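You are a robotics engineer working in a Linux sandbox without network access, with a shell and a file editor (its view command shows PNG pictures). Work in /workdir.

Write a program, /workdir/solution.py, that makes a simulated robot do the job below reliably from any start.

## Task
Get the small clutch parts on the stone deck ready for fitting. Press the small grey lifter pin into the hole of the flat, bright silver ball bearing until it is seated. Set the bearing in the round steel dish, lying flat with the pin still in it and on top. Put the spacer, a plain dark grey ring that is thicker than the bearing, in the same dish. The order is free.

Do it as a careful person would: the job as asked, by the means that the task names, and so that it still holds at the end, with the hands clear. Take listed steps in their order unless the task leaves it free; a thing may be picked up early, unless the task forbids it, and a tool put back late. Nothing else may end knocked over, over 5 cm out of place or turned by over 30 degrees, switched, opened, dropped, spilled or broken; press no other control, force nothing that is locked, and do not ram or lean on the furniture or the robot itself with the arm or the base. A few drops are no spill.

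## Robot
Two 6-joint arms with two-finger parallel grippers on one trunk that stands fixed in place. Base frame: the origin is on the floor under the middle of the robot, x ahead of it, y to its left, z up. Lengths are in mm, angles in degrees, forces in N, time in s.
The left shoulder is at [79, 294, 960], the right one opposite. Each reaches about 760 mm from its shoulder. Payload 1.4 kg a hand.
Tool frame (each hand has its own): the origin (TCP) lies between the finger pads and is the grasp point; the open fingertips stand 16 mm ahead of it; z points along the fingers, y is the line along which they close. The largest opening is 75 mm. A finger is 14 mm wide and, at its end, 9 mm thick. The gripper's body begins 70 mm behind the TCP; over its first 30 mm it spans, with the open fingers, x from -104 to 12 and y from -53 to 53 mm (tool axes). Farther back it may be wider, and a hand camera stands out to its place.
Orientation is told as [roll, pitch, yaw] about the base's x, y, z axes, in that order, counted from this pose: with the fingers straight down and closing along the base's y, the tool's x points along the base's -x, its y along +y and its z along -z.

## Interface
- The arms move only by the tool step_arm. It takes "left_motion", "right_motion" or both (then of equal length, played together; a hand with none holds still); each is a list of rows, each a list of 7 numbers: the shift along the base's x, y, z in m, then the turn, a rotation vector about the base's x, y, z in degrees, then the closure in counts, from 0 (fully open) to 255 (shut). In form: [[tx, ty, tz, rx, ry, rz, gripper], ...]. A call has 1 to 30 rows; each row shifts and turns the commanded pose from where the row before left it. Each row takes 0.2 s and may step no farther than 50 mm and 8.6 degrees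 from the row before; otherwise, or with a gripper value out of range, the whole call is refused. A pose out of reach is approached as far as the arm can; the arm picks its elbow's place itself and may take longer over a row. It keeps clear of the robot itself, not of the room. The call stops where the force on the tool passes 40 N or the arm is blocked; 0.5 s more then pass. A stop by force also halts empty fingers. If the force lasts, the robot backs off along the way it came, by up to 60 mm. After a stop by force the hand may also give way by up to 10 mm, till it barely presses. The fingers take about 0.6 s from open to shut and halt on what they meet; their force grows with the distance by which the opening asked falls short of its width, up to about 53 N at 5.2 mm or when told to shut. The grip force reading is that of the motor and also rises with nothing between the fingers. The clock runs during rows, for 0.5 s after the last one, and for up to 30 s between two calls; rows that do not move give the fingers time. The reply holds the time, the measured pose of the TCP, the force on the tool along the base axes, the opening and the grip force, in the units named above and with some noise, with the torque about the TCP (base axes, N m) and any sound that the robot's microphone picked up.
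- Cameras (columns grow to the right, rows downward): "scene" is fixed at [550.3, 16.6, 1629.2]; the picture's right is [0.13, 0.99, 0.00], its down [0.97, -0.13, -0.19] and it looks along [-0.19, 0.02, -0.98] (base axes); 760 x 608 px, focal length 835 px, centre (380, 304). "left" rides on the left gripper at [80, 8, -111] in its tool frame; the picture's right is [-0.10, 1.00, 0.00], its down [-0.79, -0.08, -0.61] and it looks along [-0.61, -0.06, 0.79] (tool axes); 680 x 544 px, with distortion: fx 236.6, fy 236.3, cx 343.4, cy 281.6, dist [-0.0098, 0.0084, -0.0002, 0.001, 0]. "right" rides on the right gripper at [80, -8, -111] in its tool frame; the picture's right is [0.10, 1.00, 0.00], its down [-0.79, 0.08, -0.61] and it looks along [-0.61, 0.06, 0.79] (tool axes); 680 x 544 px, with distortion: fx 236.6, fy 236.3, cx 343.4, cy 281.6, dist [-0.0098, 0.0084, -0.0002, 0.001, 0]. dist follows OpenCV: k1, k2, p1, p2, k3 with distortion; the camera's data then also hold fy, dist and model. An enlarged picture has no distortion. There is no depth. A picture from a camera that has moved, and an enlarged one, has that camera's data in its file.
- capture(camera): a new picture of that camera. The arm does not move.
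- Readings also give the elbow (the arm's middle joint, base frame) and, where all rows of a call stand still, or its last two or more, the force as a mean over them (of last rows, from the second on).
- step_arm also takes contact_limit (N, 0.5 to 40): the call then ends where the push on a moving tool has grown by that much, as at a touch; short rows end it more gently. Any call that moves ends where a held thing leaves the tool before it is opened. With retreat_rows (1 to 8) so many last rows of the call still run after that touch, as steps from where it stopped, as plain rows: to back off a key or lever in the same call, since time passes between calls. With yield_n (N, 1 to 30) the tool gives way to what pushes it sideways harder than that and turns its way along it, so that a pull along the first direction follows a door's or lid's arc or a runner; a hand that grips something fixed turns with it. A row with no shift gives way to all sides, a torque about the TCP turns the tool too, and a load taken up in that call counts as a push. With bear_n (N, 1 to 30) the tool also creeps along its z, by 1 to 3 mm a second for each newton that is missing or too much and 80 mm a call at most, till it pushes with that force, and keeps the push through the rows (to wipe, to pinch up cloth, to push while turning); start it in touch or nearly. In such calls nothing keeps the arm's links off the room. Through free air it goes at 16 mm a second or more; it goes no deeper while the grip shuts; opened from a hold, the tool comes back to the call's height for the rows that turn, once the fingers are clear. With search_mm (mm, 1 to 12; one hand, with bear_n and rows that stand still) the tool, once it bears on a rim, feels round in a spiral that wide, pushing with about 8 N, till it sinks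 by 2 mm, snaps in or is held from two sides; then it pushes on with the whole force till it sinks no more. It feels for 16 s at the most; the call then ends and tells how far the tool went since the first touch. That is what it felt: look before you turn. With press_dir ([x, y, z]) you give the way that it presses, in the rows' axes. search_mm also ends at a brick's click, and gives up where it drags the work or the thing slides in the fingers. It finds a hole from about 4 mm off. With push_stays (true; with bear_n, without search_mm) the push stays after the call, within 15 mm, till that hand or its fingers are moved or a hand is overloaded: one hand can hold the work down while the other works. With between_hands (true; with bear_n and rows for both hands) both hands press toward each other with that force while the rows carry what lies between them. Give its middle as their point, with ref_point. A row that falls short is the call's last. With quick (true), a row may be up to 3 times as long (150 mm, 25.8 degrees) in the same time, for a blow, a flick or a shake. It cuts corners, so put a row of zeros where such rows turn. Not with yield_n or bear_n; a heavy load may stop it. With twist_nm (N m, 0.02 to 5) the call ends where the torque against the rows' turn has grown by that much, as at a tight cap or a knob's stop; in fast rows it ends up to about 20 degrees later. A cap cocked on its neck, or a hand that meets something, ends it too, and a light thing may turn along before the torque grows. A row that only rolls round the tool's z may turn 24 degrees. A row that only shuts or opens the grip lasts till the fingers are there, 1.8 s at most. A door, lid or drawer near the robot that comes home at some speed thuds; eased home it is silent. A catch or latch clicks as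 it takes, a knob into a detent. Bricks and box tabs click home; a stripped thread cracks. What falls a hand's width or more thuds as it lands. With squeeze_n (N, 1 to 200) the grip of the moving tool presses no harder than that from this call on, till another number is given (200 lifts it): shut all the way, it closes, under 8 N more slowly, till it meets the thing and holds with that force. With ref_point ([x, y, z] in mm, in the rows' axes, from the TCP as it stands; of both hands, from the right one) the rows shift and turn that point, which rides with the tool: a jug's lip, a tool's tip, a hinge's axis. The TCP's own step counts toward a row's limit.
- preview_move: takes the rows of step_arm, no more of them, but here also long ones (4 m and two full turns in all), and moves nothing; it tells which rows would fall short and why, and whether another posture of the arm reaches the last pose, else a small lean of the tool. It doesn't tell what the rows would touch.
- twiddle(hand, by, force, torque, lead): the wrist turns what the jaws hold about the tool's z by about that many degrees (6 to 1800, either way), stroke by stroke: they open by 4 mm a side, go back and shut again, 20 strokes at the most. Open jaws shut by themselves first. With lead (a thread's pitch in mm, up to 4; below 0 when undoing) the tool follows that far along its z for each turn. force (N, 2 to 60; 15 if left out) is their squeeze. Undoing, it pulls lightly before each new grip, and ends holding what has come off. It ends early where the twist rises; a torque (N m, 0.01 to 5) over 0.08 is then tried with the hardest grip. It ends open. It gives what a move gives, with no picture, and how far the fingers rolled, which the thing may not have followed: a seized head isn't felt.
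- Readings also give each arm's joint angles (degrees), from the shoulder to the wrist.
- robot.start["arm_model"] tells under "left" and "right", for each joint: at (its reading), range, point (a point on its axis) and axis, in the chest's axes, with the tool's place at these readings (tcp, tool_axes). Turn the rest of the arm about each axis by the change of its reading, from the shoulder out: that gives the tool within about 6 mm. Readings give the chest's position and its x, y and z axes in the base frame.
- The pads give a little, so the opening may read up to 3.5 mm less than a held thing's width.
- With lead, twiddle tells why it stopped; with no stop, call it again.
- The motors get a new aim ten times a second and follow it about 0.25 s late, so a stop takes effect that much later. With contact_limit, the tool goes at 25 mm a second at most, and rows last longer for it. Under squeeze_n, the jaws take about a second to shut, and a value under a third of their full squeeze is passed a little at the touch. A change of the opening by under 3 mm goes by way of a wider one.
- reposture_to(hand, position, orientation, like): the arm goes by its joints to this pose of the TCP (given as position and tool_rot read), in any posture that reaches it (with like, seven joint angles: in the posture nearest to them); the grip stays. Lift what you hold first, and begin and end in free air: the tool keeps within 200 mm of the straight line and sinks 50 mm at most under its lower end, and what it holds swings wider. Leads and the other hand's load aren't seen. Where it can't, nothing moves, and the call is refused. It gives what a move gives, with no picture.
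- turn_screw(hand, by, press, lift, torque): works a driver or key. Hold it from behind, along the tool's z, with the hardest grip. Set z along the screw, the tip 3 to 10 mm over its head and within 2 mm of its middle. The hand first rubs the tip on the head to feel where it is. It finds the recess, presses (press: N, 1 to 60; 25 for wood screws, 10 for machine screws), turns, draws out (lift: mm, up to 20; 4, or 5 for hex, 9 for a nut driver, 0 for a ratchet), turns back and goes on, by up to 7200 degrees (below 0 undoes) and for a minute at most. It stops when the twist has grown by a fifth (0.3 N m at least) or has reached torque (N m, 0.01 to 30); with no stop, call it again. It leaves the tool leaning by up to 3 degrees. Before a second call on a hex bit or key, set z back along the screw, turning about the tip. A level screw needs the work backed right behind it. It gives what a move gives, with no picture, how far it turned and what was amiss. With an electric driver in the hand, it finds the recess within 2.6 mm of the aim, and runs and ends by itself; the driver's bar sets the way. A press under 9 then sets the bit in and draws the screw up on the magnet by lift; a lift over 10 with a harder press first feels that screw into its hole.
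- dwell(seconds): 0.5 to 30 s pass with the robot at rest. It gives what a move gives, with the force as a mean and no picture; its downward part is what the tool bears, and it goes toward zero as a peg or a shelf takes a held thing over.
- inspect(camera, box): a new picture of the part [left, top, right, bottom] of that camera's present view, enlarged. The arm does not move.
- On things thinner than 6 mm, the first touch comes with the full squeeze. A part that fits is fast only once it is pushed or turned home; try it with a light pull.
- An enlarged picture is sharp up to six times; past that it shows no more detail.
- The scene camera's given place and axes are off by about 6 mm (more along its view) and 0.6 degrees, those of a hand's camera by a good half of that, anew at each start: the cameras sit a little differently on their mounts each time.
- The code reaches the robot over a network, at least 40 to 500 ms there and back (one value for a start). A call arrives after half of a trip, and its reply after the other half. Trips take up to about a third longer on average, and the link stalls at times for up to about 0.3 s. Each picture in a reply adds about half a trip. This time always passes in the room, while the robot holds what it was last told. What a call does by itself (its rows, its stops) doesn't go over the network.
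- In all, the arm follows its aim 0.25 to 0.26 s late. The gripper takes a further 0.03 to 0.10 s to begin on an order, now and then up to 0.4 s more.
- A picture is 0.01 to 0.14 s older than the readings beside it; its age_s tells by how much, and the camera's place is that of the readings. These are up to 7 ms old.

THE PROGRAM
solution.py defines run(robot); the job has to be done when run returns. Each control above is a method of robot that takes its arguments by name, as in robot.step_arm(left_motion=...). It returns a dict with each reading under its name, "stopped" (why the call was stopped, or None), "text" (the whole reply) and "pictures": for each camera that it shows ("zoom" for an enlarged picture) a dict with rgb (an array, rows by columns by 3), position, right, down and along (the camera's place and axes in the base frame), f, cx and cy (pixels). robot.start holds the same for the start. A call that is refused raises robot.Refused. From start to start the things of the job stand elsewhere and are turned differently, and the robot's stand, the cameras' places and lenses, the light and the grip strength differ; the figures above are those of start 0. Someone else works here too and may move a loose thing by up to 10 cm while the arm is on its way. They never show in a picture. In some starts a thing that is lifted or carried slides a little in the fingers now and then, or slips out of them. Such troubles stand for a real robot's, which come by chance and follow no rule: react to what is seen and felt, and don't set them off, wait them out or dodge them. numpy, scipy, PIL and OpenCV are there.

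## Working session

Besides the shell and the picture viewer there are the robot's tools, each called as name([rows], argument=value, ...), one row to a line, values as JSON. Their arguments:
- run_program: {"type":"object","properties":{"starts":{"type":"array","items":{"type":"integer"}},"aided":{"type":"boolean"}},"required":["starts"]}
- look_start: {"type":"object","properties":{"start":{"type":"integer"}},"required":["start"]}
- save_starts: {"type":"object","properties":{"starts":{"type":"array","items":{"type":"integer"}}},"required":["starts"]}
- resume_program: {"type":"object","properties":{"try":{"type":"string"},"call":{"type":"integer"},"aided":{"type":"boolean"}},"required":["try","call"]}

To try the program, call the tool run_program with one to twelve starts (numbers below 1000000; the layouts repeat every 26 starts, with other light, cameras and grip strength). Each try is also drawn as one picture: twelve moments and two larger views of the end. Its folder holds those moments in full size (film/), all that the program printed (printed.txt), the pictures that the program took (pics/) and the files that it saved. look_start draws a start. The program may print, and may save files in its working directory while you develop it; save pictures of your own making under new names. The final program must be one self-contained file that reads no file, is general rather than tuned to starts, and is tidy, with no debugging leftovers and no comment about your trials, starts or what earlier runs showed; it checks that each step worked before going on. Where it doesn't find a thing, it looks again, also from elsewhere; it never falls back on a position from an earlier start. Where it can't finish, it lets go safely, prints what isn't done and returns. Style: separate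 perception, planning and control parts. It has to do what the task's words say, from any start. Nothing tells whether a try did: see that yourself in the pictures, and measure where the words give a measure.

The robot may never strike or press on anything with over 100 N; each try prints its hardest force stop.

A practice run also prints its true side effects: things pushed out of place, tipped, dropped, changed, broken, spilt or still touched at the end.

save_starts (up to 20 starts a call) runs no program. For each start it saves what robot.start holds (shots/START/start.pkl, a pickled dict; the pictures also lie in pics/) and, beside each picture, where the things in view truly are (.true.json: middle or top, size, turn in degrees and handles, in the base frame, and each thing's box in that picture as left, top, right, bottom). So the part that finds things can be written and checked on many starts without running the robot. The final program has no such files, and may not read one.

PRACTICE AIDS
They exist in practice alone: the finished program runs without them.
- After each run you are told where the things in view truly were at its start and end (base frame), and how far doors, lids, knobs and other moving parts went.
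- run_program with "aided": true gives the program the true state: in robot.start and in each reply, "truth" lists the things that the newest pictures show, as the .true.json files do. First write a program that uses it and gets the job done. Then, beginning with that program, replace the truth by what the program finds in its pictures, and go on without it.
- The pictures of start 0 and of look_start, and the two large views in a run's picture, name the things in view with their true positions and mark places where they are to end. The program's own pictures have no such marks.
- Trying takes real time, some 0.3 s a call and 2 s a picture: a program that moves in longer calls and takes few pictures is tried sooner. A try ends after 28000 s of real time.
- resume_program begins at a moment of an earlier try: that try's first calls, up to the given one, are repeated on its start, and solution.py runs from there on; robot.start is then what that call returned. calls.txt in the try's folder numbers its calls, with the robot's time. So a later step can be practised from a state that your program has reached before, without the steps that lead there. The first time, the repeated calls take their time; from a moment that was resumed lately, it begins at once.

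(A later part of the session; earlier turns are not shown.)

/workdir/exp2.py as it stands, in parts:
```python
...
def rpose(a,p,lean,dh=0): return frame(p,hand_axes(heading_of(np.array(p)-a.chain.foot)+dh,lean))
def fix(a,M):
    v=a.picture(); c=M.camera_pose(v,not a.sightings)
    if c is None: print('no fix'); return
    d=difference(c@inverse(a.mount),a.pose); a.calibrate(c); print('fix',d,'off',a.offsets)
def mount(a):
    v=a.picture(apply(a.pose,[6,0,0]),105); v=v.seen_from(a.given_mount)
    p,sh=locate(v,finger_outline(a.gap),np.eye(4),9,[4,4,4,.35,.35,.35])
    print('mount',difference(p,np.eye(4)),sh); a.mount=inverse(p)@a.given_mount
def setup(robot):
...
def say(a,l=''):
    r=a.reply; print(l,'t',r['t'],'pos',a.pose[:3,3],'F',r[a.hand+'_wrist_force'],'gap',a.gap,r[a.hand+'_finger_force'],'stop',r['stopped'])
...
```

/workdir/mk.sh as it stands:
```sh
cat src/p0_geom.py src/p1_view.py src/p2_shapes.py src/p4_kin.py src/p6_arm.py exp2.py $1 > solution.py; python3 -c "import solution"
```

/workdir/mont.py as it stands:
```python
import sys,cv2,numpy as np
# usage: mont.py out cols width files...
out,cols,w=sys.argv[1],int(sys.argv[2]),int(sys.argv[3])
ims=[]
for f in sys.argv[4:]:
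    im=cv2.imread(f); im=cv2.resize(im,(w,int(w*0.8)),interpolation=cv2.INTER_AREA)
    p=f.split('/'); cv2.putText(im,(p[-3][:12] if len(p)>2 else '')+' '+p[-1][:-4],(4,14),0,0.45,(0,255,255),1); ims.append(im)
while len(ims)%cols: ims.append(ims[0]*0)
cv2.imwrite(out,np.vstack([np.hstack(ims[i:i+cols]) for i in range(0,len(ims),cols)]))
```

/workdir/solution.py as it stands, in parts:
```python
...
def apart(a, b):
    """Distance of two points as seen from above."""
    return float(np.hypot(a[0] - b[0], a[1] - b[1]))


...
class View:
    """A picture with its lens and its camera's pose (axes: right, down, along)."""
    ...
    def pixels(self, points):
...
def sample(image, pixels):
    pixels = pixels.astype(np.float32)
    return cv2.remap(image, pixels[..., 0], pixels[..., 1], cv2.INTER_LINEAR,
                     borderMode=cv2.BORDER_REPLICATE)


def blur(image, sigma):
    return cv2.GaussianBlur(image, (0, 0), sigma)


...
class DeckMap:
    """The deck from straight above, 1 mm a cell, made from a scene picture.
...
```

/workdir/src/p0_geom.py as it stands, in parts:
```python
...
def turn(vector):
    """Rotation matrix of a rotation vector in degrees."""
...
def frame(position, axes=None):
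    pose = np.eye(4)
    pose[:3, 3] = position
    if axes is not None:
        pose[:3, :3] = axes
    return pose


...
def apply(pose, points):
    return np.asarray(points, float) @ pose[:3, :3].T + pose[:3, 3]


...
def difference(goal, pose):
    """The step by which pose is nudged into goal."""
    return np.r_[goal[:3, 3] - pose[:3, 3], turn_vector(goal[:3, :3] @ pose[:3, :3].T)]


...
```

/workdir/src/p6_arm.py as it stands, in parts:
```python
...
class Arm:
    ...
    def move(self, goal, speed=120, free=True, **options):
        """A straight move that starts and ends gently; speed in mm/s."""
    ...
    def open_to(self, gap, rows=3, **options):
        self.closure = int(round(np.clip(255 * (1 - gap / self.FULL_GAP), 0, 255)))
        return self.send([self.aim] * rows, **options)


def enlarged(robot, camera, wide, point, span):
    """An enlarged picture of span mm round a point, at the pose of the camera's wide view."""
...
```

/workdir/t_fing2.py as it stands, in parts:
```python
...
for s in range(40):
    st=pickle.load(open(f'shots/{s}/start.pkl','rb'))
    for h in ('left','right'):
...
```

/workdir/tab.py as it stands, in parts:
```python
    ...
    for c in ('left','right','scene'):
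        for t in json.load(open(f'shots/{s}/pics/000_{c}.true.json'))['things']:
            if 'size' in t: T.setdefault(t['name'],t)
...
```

View /workdir/pics/a.png

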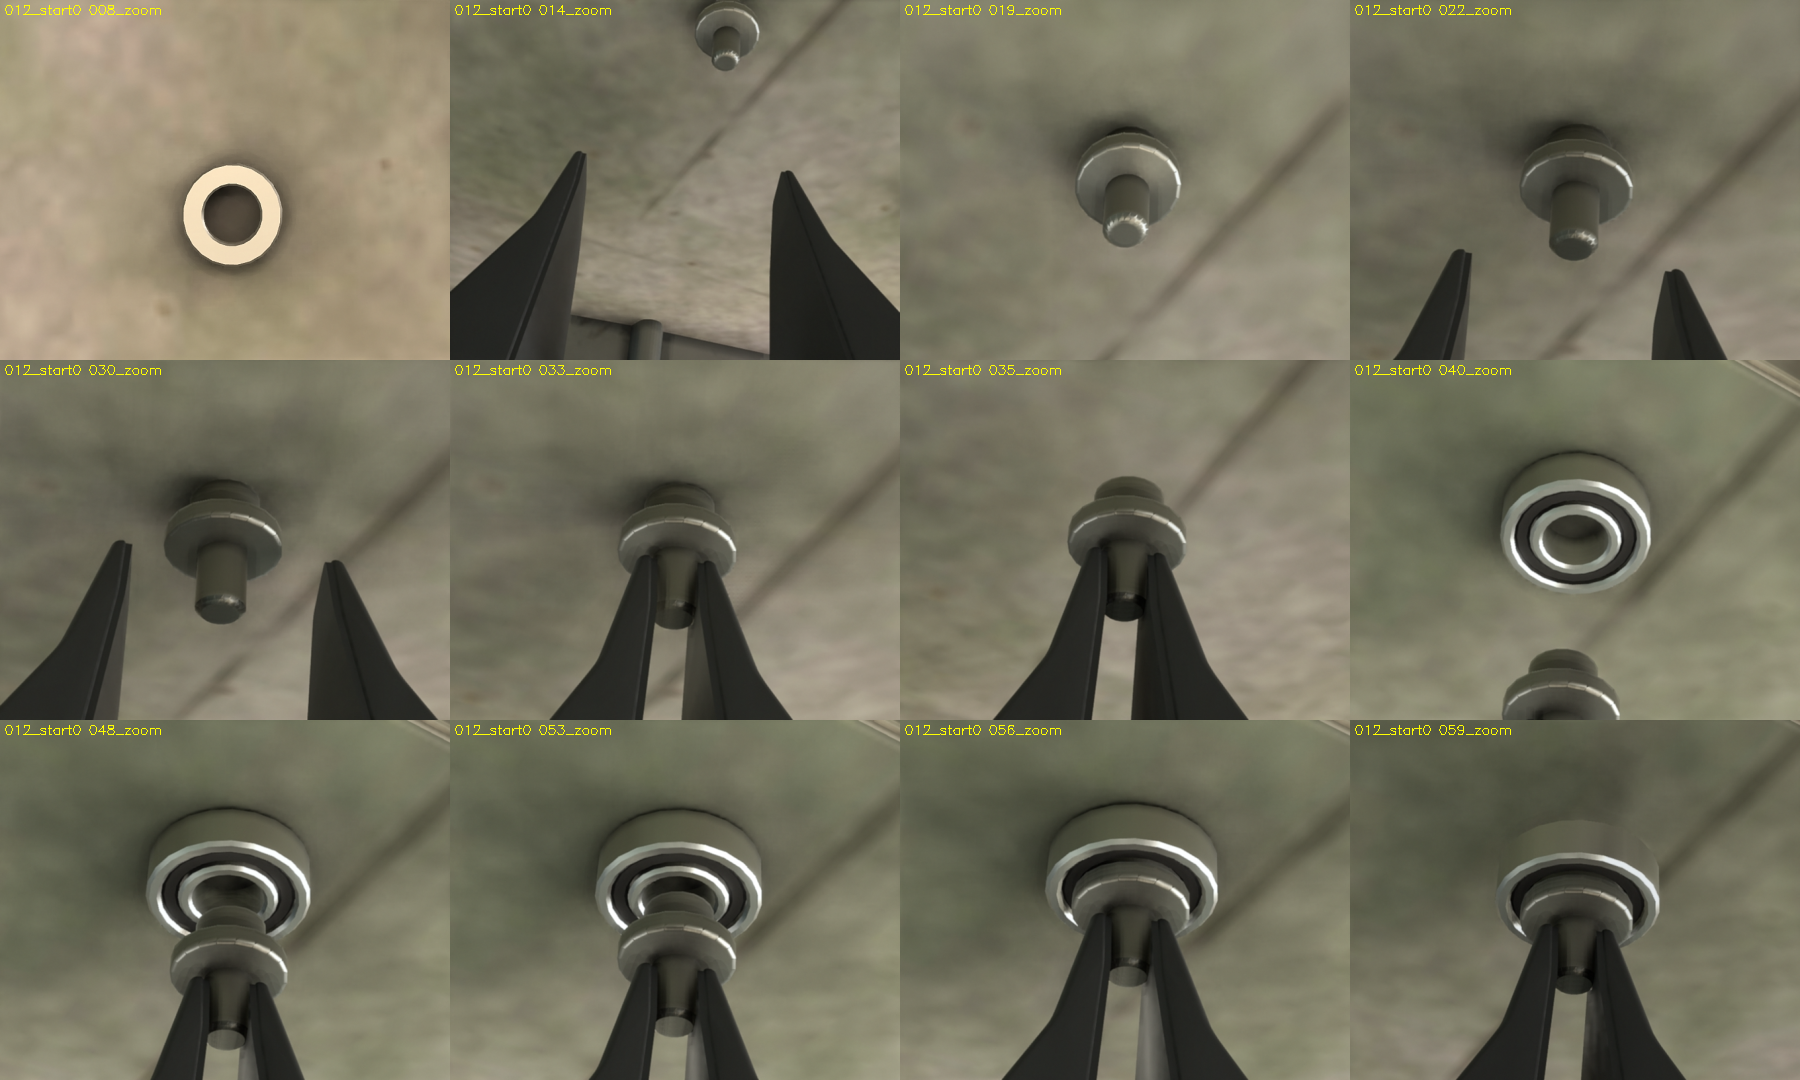

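```bash
cd /workdir && python3 mont.py pics/a.png 5 400 $(for i in $(seq 0 19); do echo shots/$i/pics/000_scene.png; done); python3 - <<'E'
import json,pickle,numpy as np
for s in range(26):
    T={}
    for ss in (s,s+26):
      if ss>39: continue
      for c in ('left','right','scene'):
        for t in json.load(open(f'shots/{ss}/pics/000_{c}.true.json'))['things']:
            if 'size' in t: T.setdefault(t['name'],t)
    print(s,' | '.join(f"{n.split()[-1]} {[int(v) for v in t['centre'][:2]]}"+(f"{[int(v) for v in t['size']]}{int(t['yaw'])}" if n.split()[-1] not in('bearing','ring','pin','dish') else '') for n,t in sorted(T.items())))
E
```

```text
0 pin [540, -130] | bearing [460, -123] | ring [566, 5] | dish [523, 166]
1 pin [540, -180] | bearing [543, 22] | ring [641, -33] | dish [574, 180]
2 bearing [555, -182] | ring [658, -107] | dish [576, 130]
3 bearing [568, -66] | ring [539, -2] | dish [577, 228]
4 pin [590, -130] | bearing [531, -145] | ring [715, -13] | dish [569, 28]
5 pin [590, -130] | bearing [496, -39] | ring [654, -78] | dish [532, 243]
6 pin [540, -130] | bearing [479, -93] | ring [656, 14] | dish [582, 243]
7 pin [540, -130] | bearing [446, 38] | ring [581, -74] | dish [501, 264]
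8 pin [590, -180] | bearing [581, -16] | ring [654, 27] | dish [546, 98]
9 T-wrench [686, -665][213, 130, 15]155 | pin [540, -130] | bearing [581, -138] | ring [653, -112] | dish [534, 123]
10 bearing [511, -179] | ring [535, -77] | dish [590, 119]
11 pin [490, -180] | bearing [434, -138] | ring [578, -191] | dish [488, 148]
12 T-wrench [687, -664][213, 130, 15]155 | pin [540, -130] | bearing [473, -5] | driver [510, -837][108, 56, 177]59 | stool [764, -375][270, 180, 160]-90 | ring [671, 93] | dish [489, 239]
13 pin [590, -80] | bearing [562, 54] | ring [603, -24] | dish [555, 233]
14 pin [540, -130] | bearing [560, 77] | ring [600, -124] | dish [487, 266]
15 pin [490, -130] | bearing [434, -171] | ring [416, 4] | dish [459, 288]
16 pin [490, -180] | bearing [446, -157] | bottle [732, 198][115, 56, 206]2 | ring [507, -106] | dish [502, 114]
17 pin [540, -80] | bearing [473, -49] | ring [648, -13] | dish [561, 154]
18 bearing [494, -151] | ring [570, 13] | dish [521, 217]
19 pin [490, -180] | bearing [409, -135] | ring [583, -159] | dish [563, 144]
20 pin [590, -180] | bearing [684, -135] | ring [643, -4] | dish [631, 112]
21 pin [490, -130] | bearing [448, -99] | ring [533, -127] | dish [478, 182]
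22 pin [540, -180] | bearing [487, -196] | ring [594, -67] | dish [495, 68]
23 pin [590, -180] | bearing [536, -56] | ring [606, -23] | dish [620, 110]
24 pin [540, -130] | bearing [464, 48] | ring [622, 87] | dish [502, 257]
25 pin [490, -180] | bearing [449, -13] | ring [513, -84] | dish [544, 155]
```

View /workdir/pics/a.png

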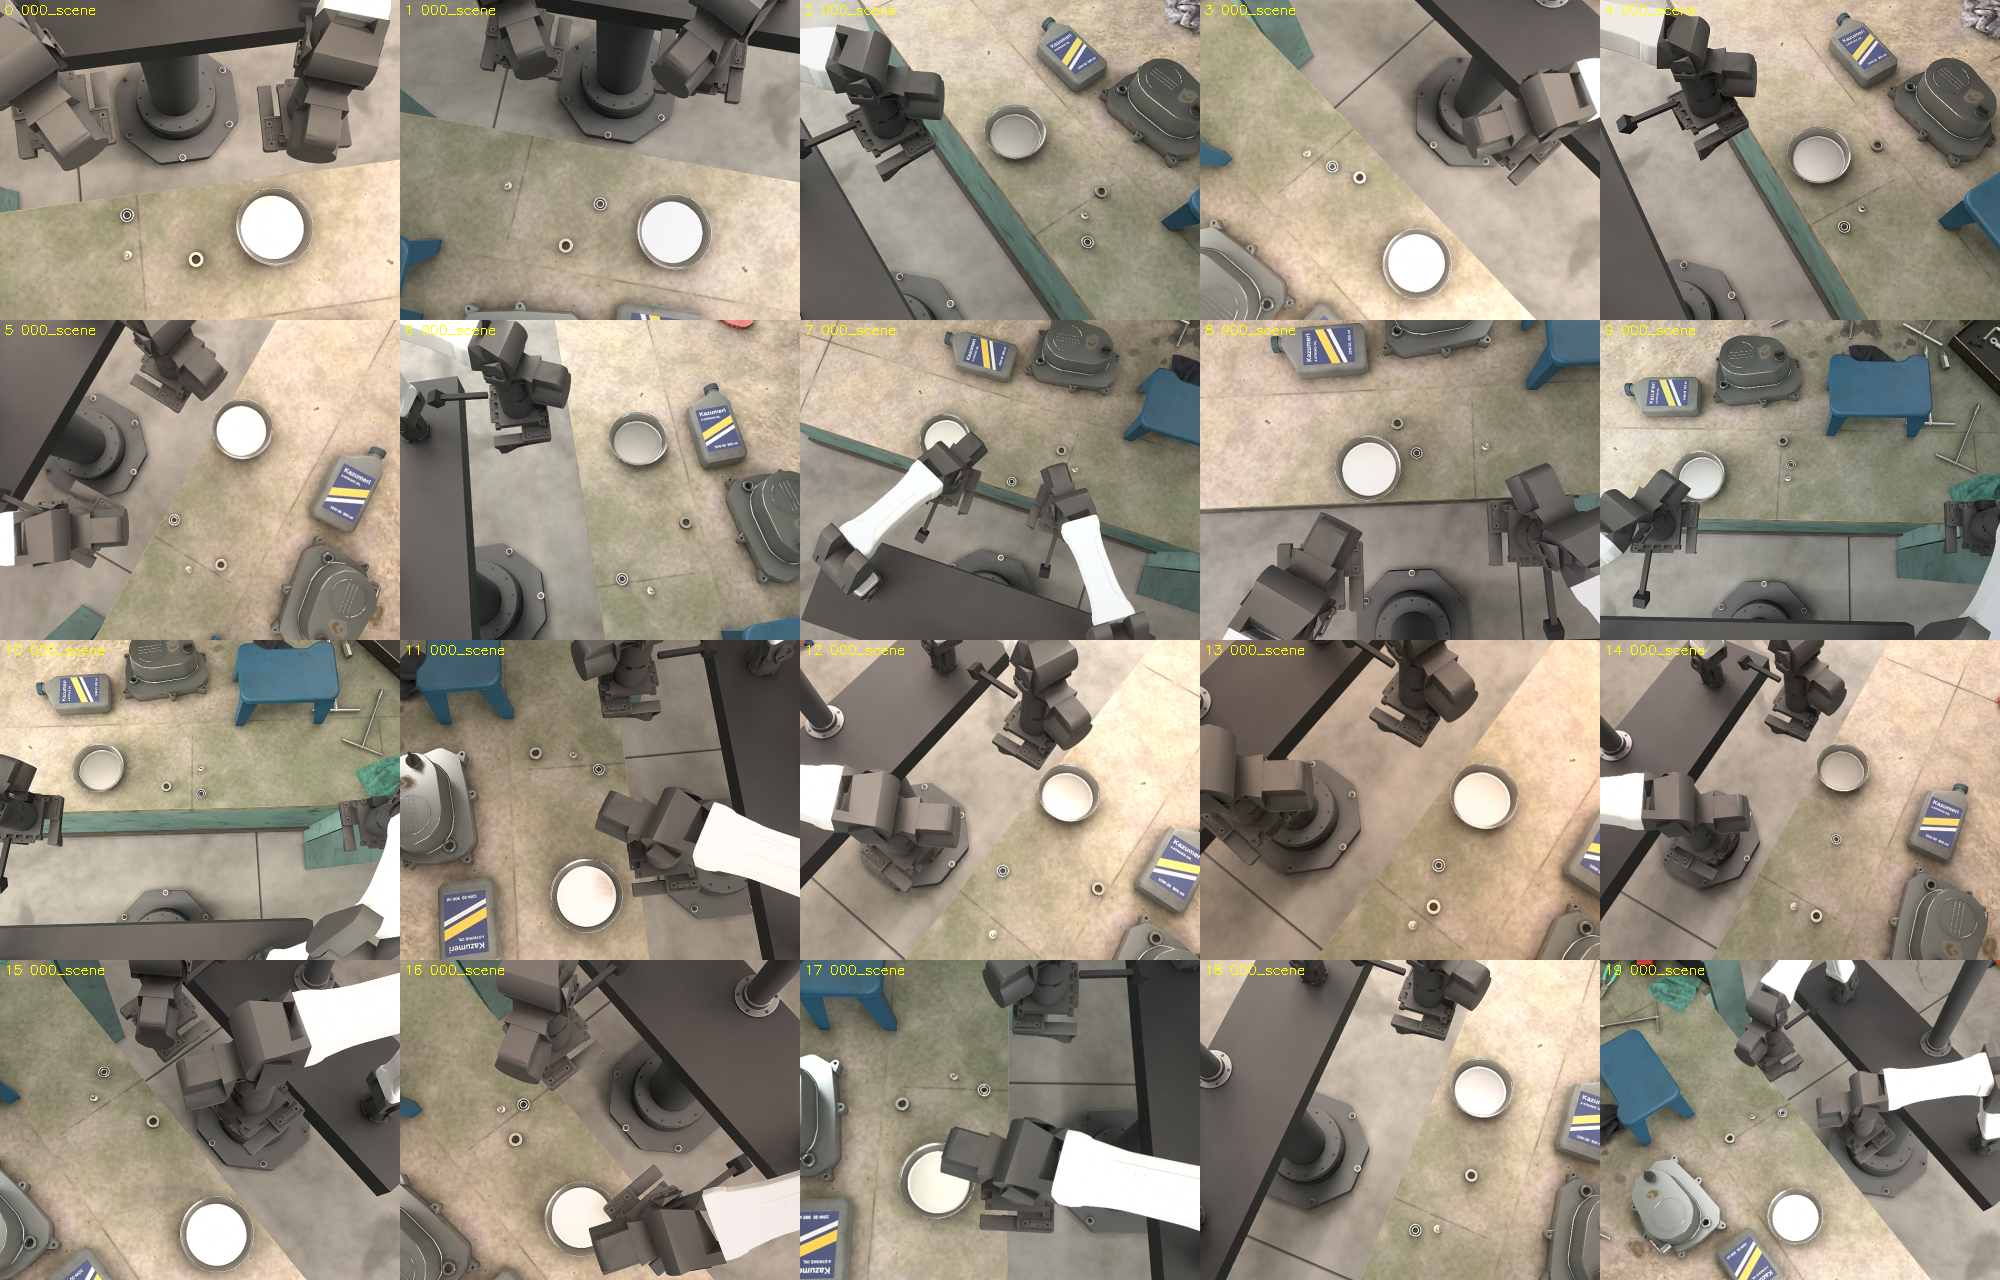

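View /workdir/runs/012_start0/film.png

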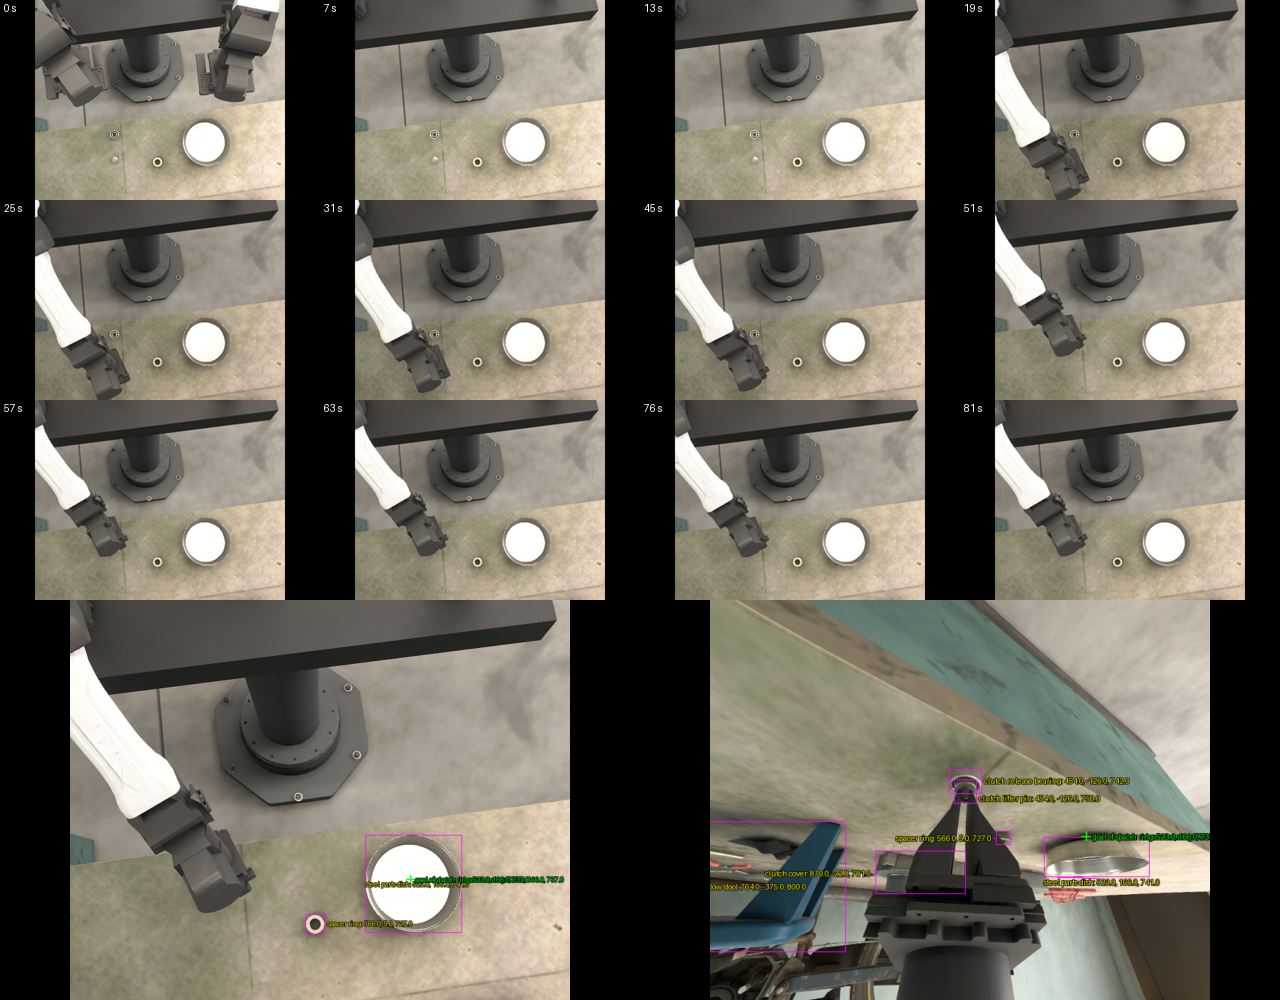

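```bash
cd /workdir && cat > e8.py <<'E'
def run(robot):
    R,L,sc,M,P,T=setup(robot); a=R
    a.open_to(50); a.move(rpose(a,[520,-130,800],22),150); mount(a); fix(a,M)
    a.move(rpose(a,[480,-60,800],30),150); fix(a,M)
    a.move(rpose(a,[540,-60,900],40),150); fix(a,M)
    out=[]
    for roll,gap in ((0,50),(90,50),(90,0),(0,0)):
        g=rpose(a,[600,-60,950],90); g=g@frame([0,0,0],turn([0,0,roll]))
        a.open_to(gap); a.move(g,150); a.move(g,50); say(a); print(difference(g,a.pose))
        v=enlarged(robot,'scene',sc,apply(a.pose,[-20,0,-110]),420); out.append((v.pose,v.focal,v.centre,v.rgb.astype(np.uint8),a.pose))
    pickle.dump(out,open('hand.pkl','wb'))
E
sh mk.sh e8.py
```

```text
(no output)
```

run_program(starts=[1], aided=true)

```text
start 1: the program ran to its end; ended at 65 s after 31 calls; force stops 0; side effects: none; picture: runs/013_start1/film.png
truly, at the start (base frame, mm): clutch release bearing middle [543.0, 22.0, 724.0], turned 73.0 degrees; steel parts dish middle [574.0, 180.0, 741.0], turned 59.0 degrees; spacer ring middle [641.0, -33.0, 727.0], turned 41.0 degrees; clutch lifter pin middle [540.0, -180.0, 731.0], turned -90.0 degrees
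truly, at the end (base frame, mm): clutch release bearing middle [543.0, 22.0, 724.0], turned 73.0 degrees; steel parts dish middle [574.0, 180.0, 741.0], turned 59.0 degrees; spacer ring middle [641.0, -33.0, 727.0], turned 41.0 degrees; clutch lifter pin middle [540.0, -180.0, 731.0], turned -90.0 degrees; oil dipstick middle [868.0, -151.0, 827.0], turned -82.0 degrees; clutch cover middle [870.0, -72.0, 781.0], turned -82.0 degrees; oil bottle middle [782.0, 198.0, 748.0], turned 2.0 degrees; low stool middle [764.0, -425.0, 800.0], turned -90.0 degrees
pin [ 534.74 -185.18  720.  ] 0.6752191781997681
bearing [538.02  16.03 720.  ] 0.9131833910942078
ring [635.47 -38.7  720.  ] 0.9173787236213684
mount [-0.9   0.78  0.36 -0.07 -0.06  0.04] 1.0
fix [-4.88 -8.42 -1.54 -0.51  0.29  1.43] off [-0.37 -0.04  0.32  0.21 -0.31 -1.81]
fix [-0.7   0.64 -0.84 -0.17  0.04  0.2 ] off [-0.28  0.01  0.27  0.25 -0.27 -1.84]
fix [-1.72  1.94 -0.91 -0.04  0.22  0.31] off [ 0.21 -0.01  0.24  0.4  -0.1  -1.54]
 t 37.0 pos [599.46 -59.92 950.24] F [0.2, 1.2, 1.1] gap 50.0 0.1 stop None
[ 0.54 -0.08 -0.24 -0.08 -0.03 -0.06]
 t 46.8 pos [598.69 -59.6  949.81] F [-2.0, -0.4, 0.5] gap 50.0 0.0 stop None
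[ 1.31 -0.4   0.19  0.15  0.18  0.02]
 t 53.9 pos [599.37 -60.34 948.94] F [-2.9, -0.8, 0.6] gap 0.0 41.4 stop None
[ 0.63  0.34  1.06  0.   -0.26 -0.03]
 t 63.8 pos [600.27 -59.61 948.71] F [2.7, 0.7, -2.2] gap 0.0 41.8 stop None
[-0.27 -0.39  1.29 -0.3  -0.21 -0.29]
```

```bash
cd /workdir && cat > t_hand.py <<'E'
from solution import *
import pickle
out=pickle.load(open('runs/013_start1/hand.pkl','rb')); ims=[]
for k,(pose,f,c,rgb,tool) in enumerate(out):
    v=View.__new__(View); v.pose,v.focal,v.centre,v.distortion=pose,f,c,None
    zz,uu=np.meshgrid(np.arange(-300,40,.4),np.arange(130,-140,-.4))
    P=np.dstack([uu,0*uu,zz]) if k in(1,2) else np.dstack([0*uu-30,uu,zz])
    im=sample(rgb,v.pixels(apply(tool,P))); im=(255*(im/255.)**.6).astype(np.uint8)
    for z in range(-300,40,20):
        x=int((z+300)/.4); cv2.line(im,(x,0),(x,999),(255,0,0) if z==0 else (0,120,255),1); cv2.putText(im,str(z),(x+2,12),0,.4,(255,255,0),1)
    for u in range(-120,130,20):
        y=int((130-u)/.4); cv2.line(im,(0,y),(999,y),(255,0,0) if u==0 else (0,120,255),1); cv2.putText(im,str(u),(2,y-2),0,.4,(255,255,0),1)
    ims.append(im)
cv2.imwrite('pics/a.png',np.vstack([np.hstack(ims[:2]),np.hstack([ims[3],ims[2]])])[...,::-1])
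E
python3 t_hand.py
```

```text
(no output)
```

View /workdir/pics/a.png

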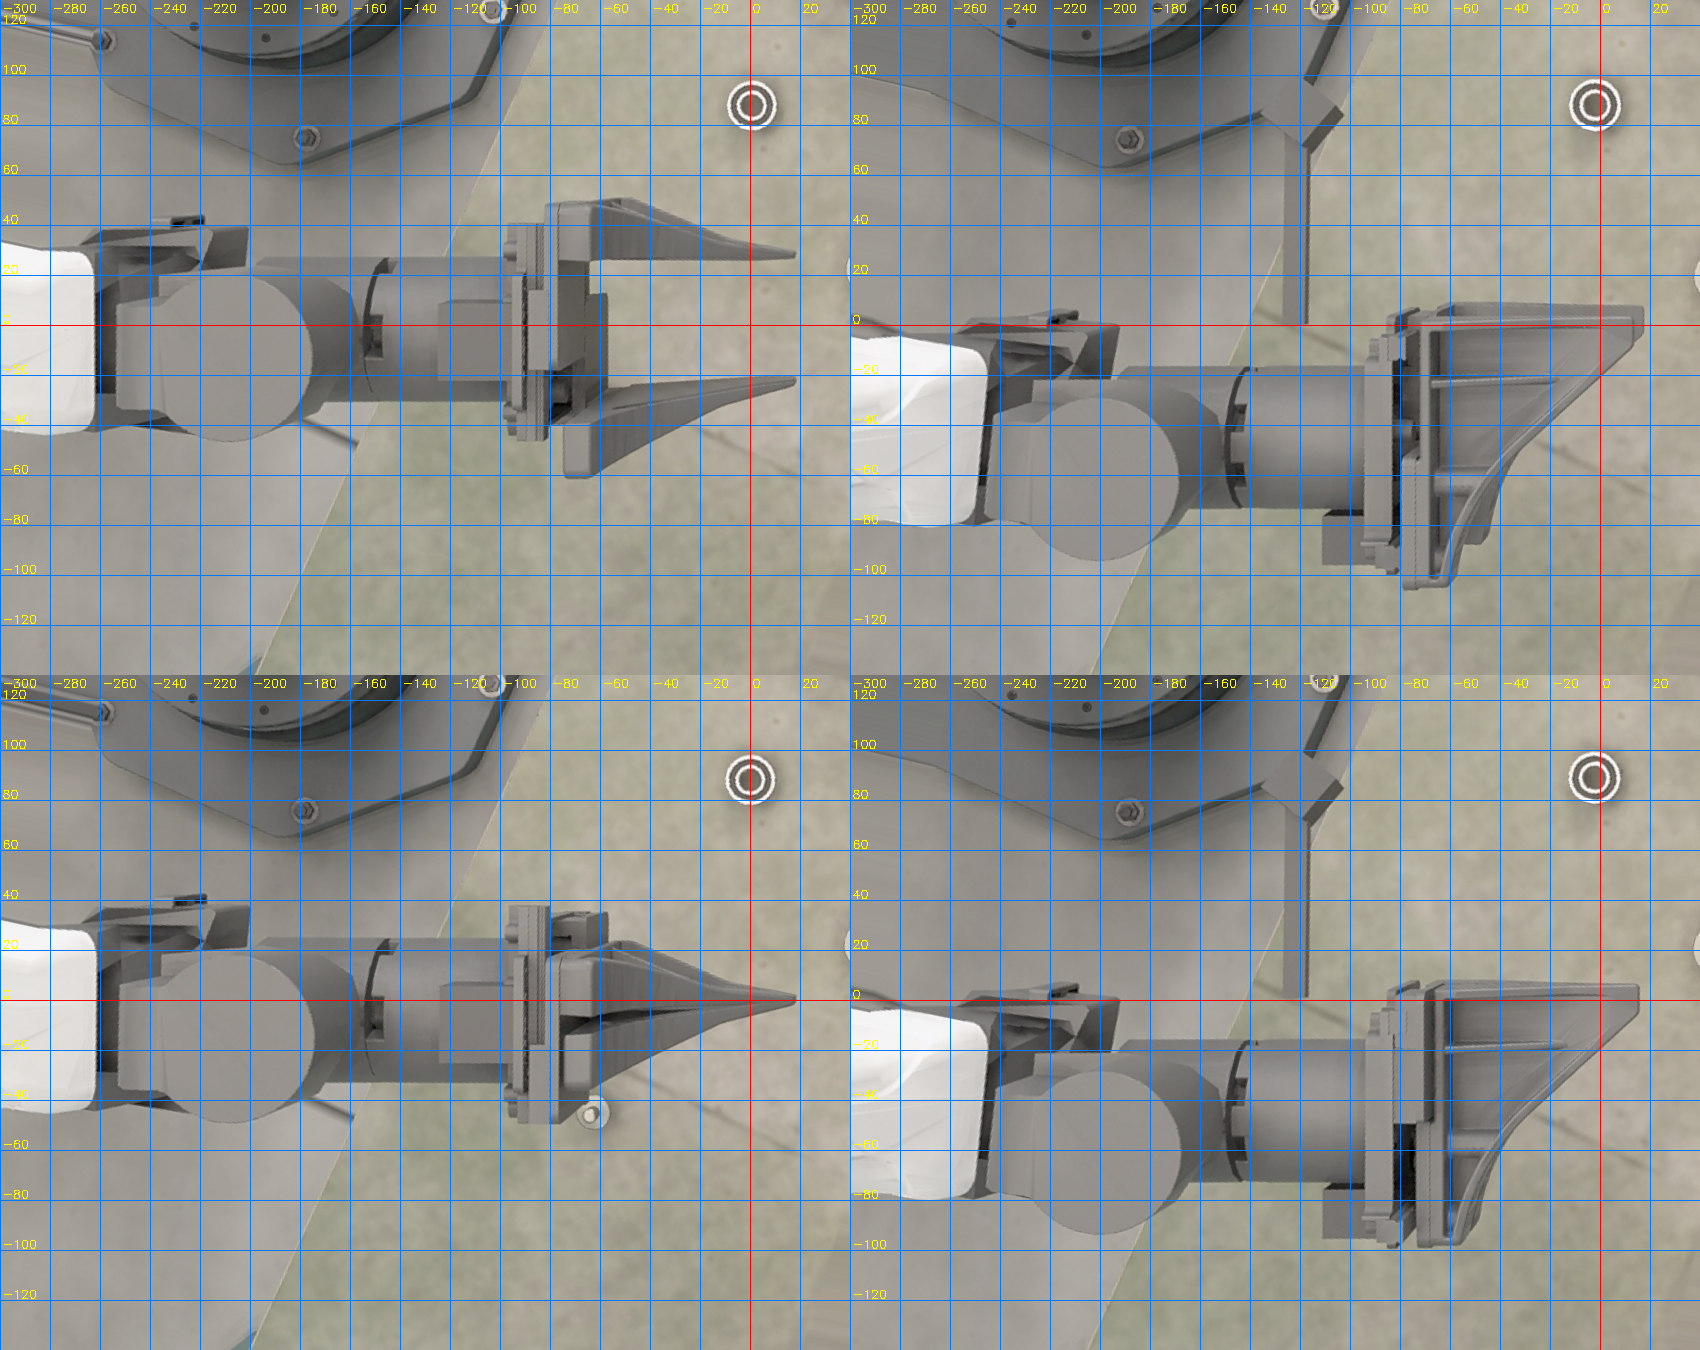

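```bash
cd /workdir && cat > t_cand.py <<'E'
from solution import *
import pickle,json,sys
def things(s):
    T={}
    for c in ('left','right','scene'):
        for t in json.load(open(f'shots/{s}/pics/000_{c}.true.json'))['things']:
            if 'size' in t: T[t['name'].split()[-1]]=np.array(t['centre'])
    return T
def disc(r,r0=-1):
    d=np.hypot(*np.mgrid[-r:r+1,-r:r+1]); k=((d<=r)&(d>r0)).astype(np.float32); return k/k.sum()
ims=[]
for s in range(40):
    st=pickle.load(open(f'shots/{s}/start.pkl','rb')); v=View(st['pictures']['scene']); M=DeckMap(v); T=things(s)
    sh=blur(np.log(M.colour+12),0.8)
    g=np.sqrt(sum(cv2.Scharr(sh,cv2.CV_32F,*o)**2 for o in((1,0),(0,1))).mean(axis=2))/32
    e=np.clip((g-.015)/.03,0,1)
    sc=cv2.filter2D(e,-1,disc(13))-1.5*cv2.filter2D(e,-1,disc(30,20))
    sc[~M.known]=-1; sc[:60]=-1; sc[480:]=-1; sc[:,:150]=-1; sc[:,-100:]=-1
    im=np.clip(M.colour,0,255).astype(np.uint8).copy(); out=[]
    for k in range(10):
        i,j=np.unravel_index(sc.argmax(),sc.shape); val=sc[i,j]; p=M.cells[i,j]
        n=[n for n in('pin','bearing','ring') if n in T and apart(T[n],p)<22]
        out.append(f"{n[0] if n else '-'}:{val:.2f}")
        cv2.circle(sc,(int(j),int(i)),22,-1,-1); cv2.circle(im,(int(j),int(i)),22,(255,0,0),1); cv2.putText(im,str(k),(int(j)+20,int(i)),0,.6,(255,0,0),2)
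    print(s,*out)
    ims.append(cv2.resize(im,None,fx=.47,fy=.47,interpolation=cv2.INTER_AREA))
cv2.imwrite('pics/a.png',np.vstack([np.hstack(ims[i:i+4]) for i in range(0,24,4)])[...,::-1])
E
python3 t_cand.py
```

```text
0 bearing:0.68 pin:0.62 -:0.56 ring:0.53 -:0.39 -:0.38 -:0.38 -:0.35 -:0.34 -:0.34
1 bearing:0.83 pin:0.63 ring:0.58 -:0.58 -:0.45 -:0.35 -:0.34 -:0.34 -:0.33 -:0.33
2 bearing:0.75 -:0.62 ring:0.59 -:0.48 -:0.43 -:0.40 -:0.35 -:0.35 -:0.35 -:0.35
3 bearing:0.81 -:0.59 -:0.58 ring:0.56 -:0.38 -:0.37 -:0.36 -:0.32 -:0.32 -:0.31
4 bearing:0.82 pin:0.68 ring:0.48 -:0.44 -:0.42 -:0.40 -:0.39 -:0.38 -:0.38 -:0.38
5 bearing:0.84 ring:0.57 pin:0.53 -:0.41 -:0.35 -:0.35 -:0.33 -:0.33 -:0.32 -:0.32
6 bearing:0.73 ring:0.58 -:0.55 -:0.42 -:0.37 -:0.37 -:0.37 -:0.35 -:0.32 -:0.29
7 bearing:0.74 ring:0.62 -:0.47 -:0.41 -:0.40 -:0.36 -:0.34 pin:0.34 -:0.34 -:0.33
8 bearing:0.83 pin:0.60 ring:0.57 -:0.41 -:0.38 -:0.37 -:0.36 -:0.36 -:0.36 -:0.36
9 bearing:0.81 pin:0.54 ring:0.51 -:0.42 -:0.37 -:0.35 -:0.34 -:0.34 -:0.34 -:0.34
10 bearing:0.85 ring:0.66 -:0.60 -:0.42 -:0.39 -:0.39 -:0.36 -:0.36 -:0.36 -:0.35
11 bearing:0.62 pin:0.61 ring:0.48 -:0.42 -:0.38 -:0.38 -:0.37 -:0.36 -:0.35 -:0.35
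12 bearing:0.85 ring:0.63 -:0.57 pin:0.52 -:0.46 -:0.38 -:0.37 -:0.36 -:0.36 -:0.32
13 bearing:0.83 pin:0.59 ring:0.57 -:0.57 -:0.41 -:0.40 -:0.39 -:0.38 -:0.33 -:0.33
14 bearing:0.82 -:0.56 pin:0.55 -:0.54 ring:0.47 -:0.43 -:0.37 -:0.36 -:0.35 -:0.35
15 bearing:0.87 pin:0.70 ring:0.54 -:0.48 -:0.39 -:0.39 -:0.33 -:0.33 -:0.30 -:0.30
16 bearing:0.69 pin:0.57 ring:0.50 -:0.48 -:0.43 -:0.42 -:0.41 -:0.40 -:0.33 -:0.33
17 bearing:0.75 pin:0.64 ring:0.47 -:0.46 -:0.40 -:0.38 -:0.37 -:0.35 -:0.33 -:0.33
18 bearing:0.82 -:0.53 ring:0.50 -:0.42 -:0.38 -:0.36 -:0.34 -:0.33 -:0.33 -:0.33
19 bearing:0.72 pin:0.61 -:0.56 ring:0.53 -:0.49 -:0.43 -:0.37 -:0.37 -:0.37 -:0.35
20 bearing:0.70 pin:0.64 ring:0.57 -:0.55 -:0.40 -:0.33 -:0.33 -:0.32 -:0.31 -:0.31
21 bearing:0.77 pin:0.57 -:0.53 ring:0.52 -:0.45 -:0.44 -:0.40 -:0.39 -:0.38 -:0.38
22 bearing:0.79 pin:0.62 ring:0.53 -:0.40 -:0.36 -:0.35 -:0.34 -:0.34 -:0.33 -:0.33
23 bearing:0.82 pin:0.66 -:0.56 ring:0.55 -:0.43 -:0.39 -:0.38 -:0.37 -:0.31 -:0.30
24 bearing:0.84 pin:0.54 ring:0.50 -:0.40 -:0.36 -:0.34 -:0.34 -:0.34 -:0.33 -:0.33
25 bearing:0.85 ring:0.61 pin:0.56 -:0.53 -:0.47 -:0.42 -:0.38 -:0.38 -:0.36 -:0.35
26 bearing:0.74 ring:0.63 pin:0.55 -:0.54 -:0.40 -:0.38 -:0.38 -:0.37 -:0.34 -:0.33
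27 bearing:0.84 -:0.57 pin:0.56 -:0.56 ring:0.54 -:0.47 -:0.38 -:0.36 -:0.35 -:0.34
28 bearing:0.82 -:0.67 -:0.56 -:0.42 -:0.38 -:0.37 -:0.36 -:0.35 -:0.35 -:0.35
29 bearing:0.79 ring:0.57 -:0.55 -:0.53 -:0.40 -:0.39 -:0.35 -:0.34 -:0.34 -:0.33
30 bearing:0.72 pin:0.57 ring:0.55 -:0.41 -:0.37 -:0.36 -:0.36 -:0.34 -:0.34 -:0.32
31 bearing:0.83 pin:0.64 -:0.63 -:0.56 ring:0.54 -:0.52 -:0.36 -:0.36 -:0.34 -:0.32
32 bearing:0.75 ring:0.61 pin:0.52 -:0.48 -:0.45 -:0.41 -:0.41 -:0.40 -:0.39 -:0.38
33 bearing:0.83 ring:0.65 -:0.57 pin:0.57 -:0.41 -:0.38 -:0.37 -:0.37 -:0.36 -:0.35
34 bearing:0.82 -:0.57 -:0.57 ring:0.53 -:0.37 -:0.34 -:0.34 -:0.31 -:0.29 -:0.29
35 bearing:0.79 -:0.55 -:0.51 ring:0.48 pin:0.48 -:0.45 -:0.43 -:0.39 -:0.37 -:0.36
36 bearing:0.85 ring:0.67 -:0.62 -:0.40 -:0.39 -:0.39 -:0.38 -:0.37 -:0.37 -:0.36
37 bearing:0.72 pin:0.67 ring:0.53 -:0.50 -:0.47 -:0.43 -:0.41 -:0.40 -:0.39 -:0.38
38 bearing:0.88 ring:0.70 -:0.58 -:0.43 -:0.41 -:0.40 -:0.40 -:0.38 -:0.37 -:0.35
39 bearing:0.81 pin:0.58 ring:0.56 -:0.54 -:0.46 -:0.44 -:0.41 -:0.38 -:0.37 -:0.34
```

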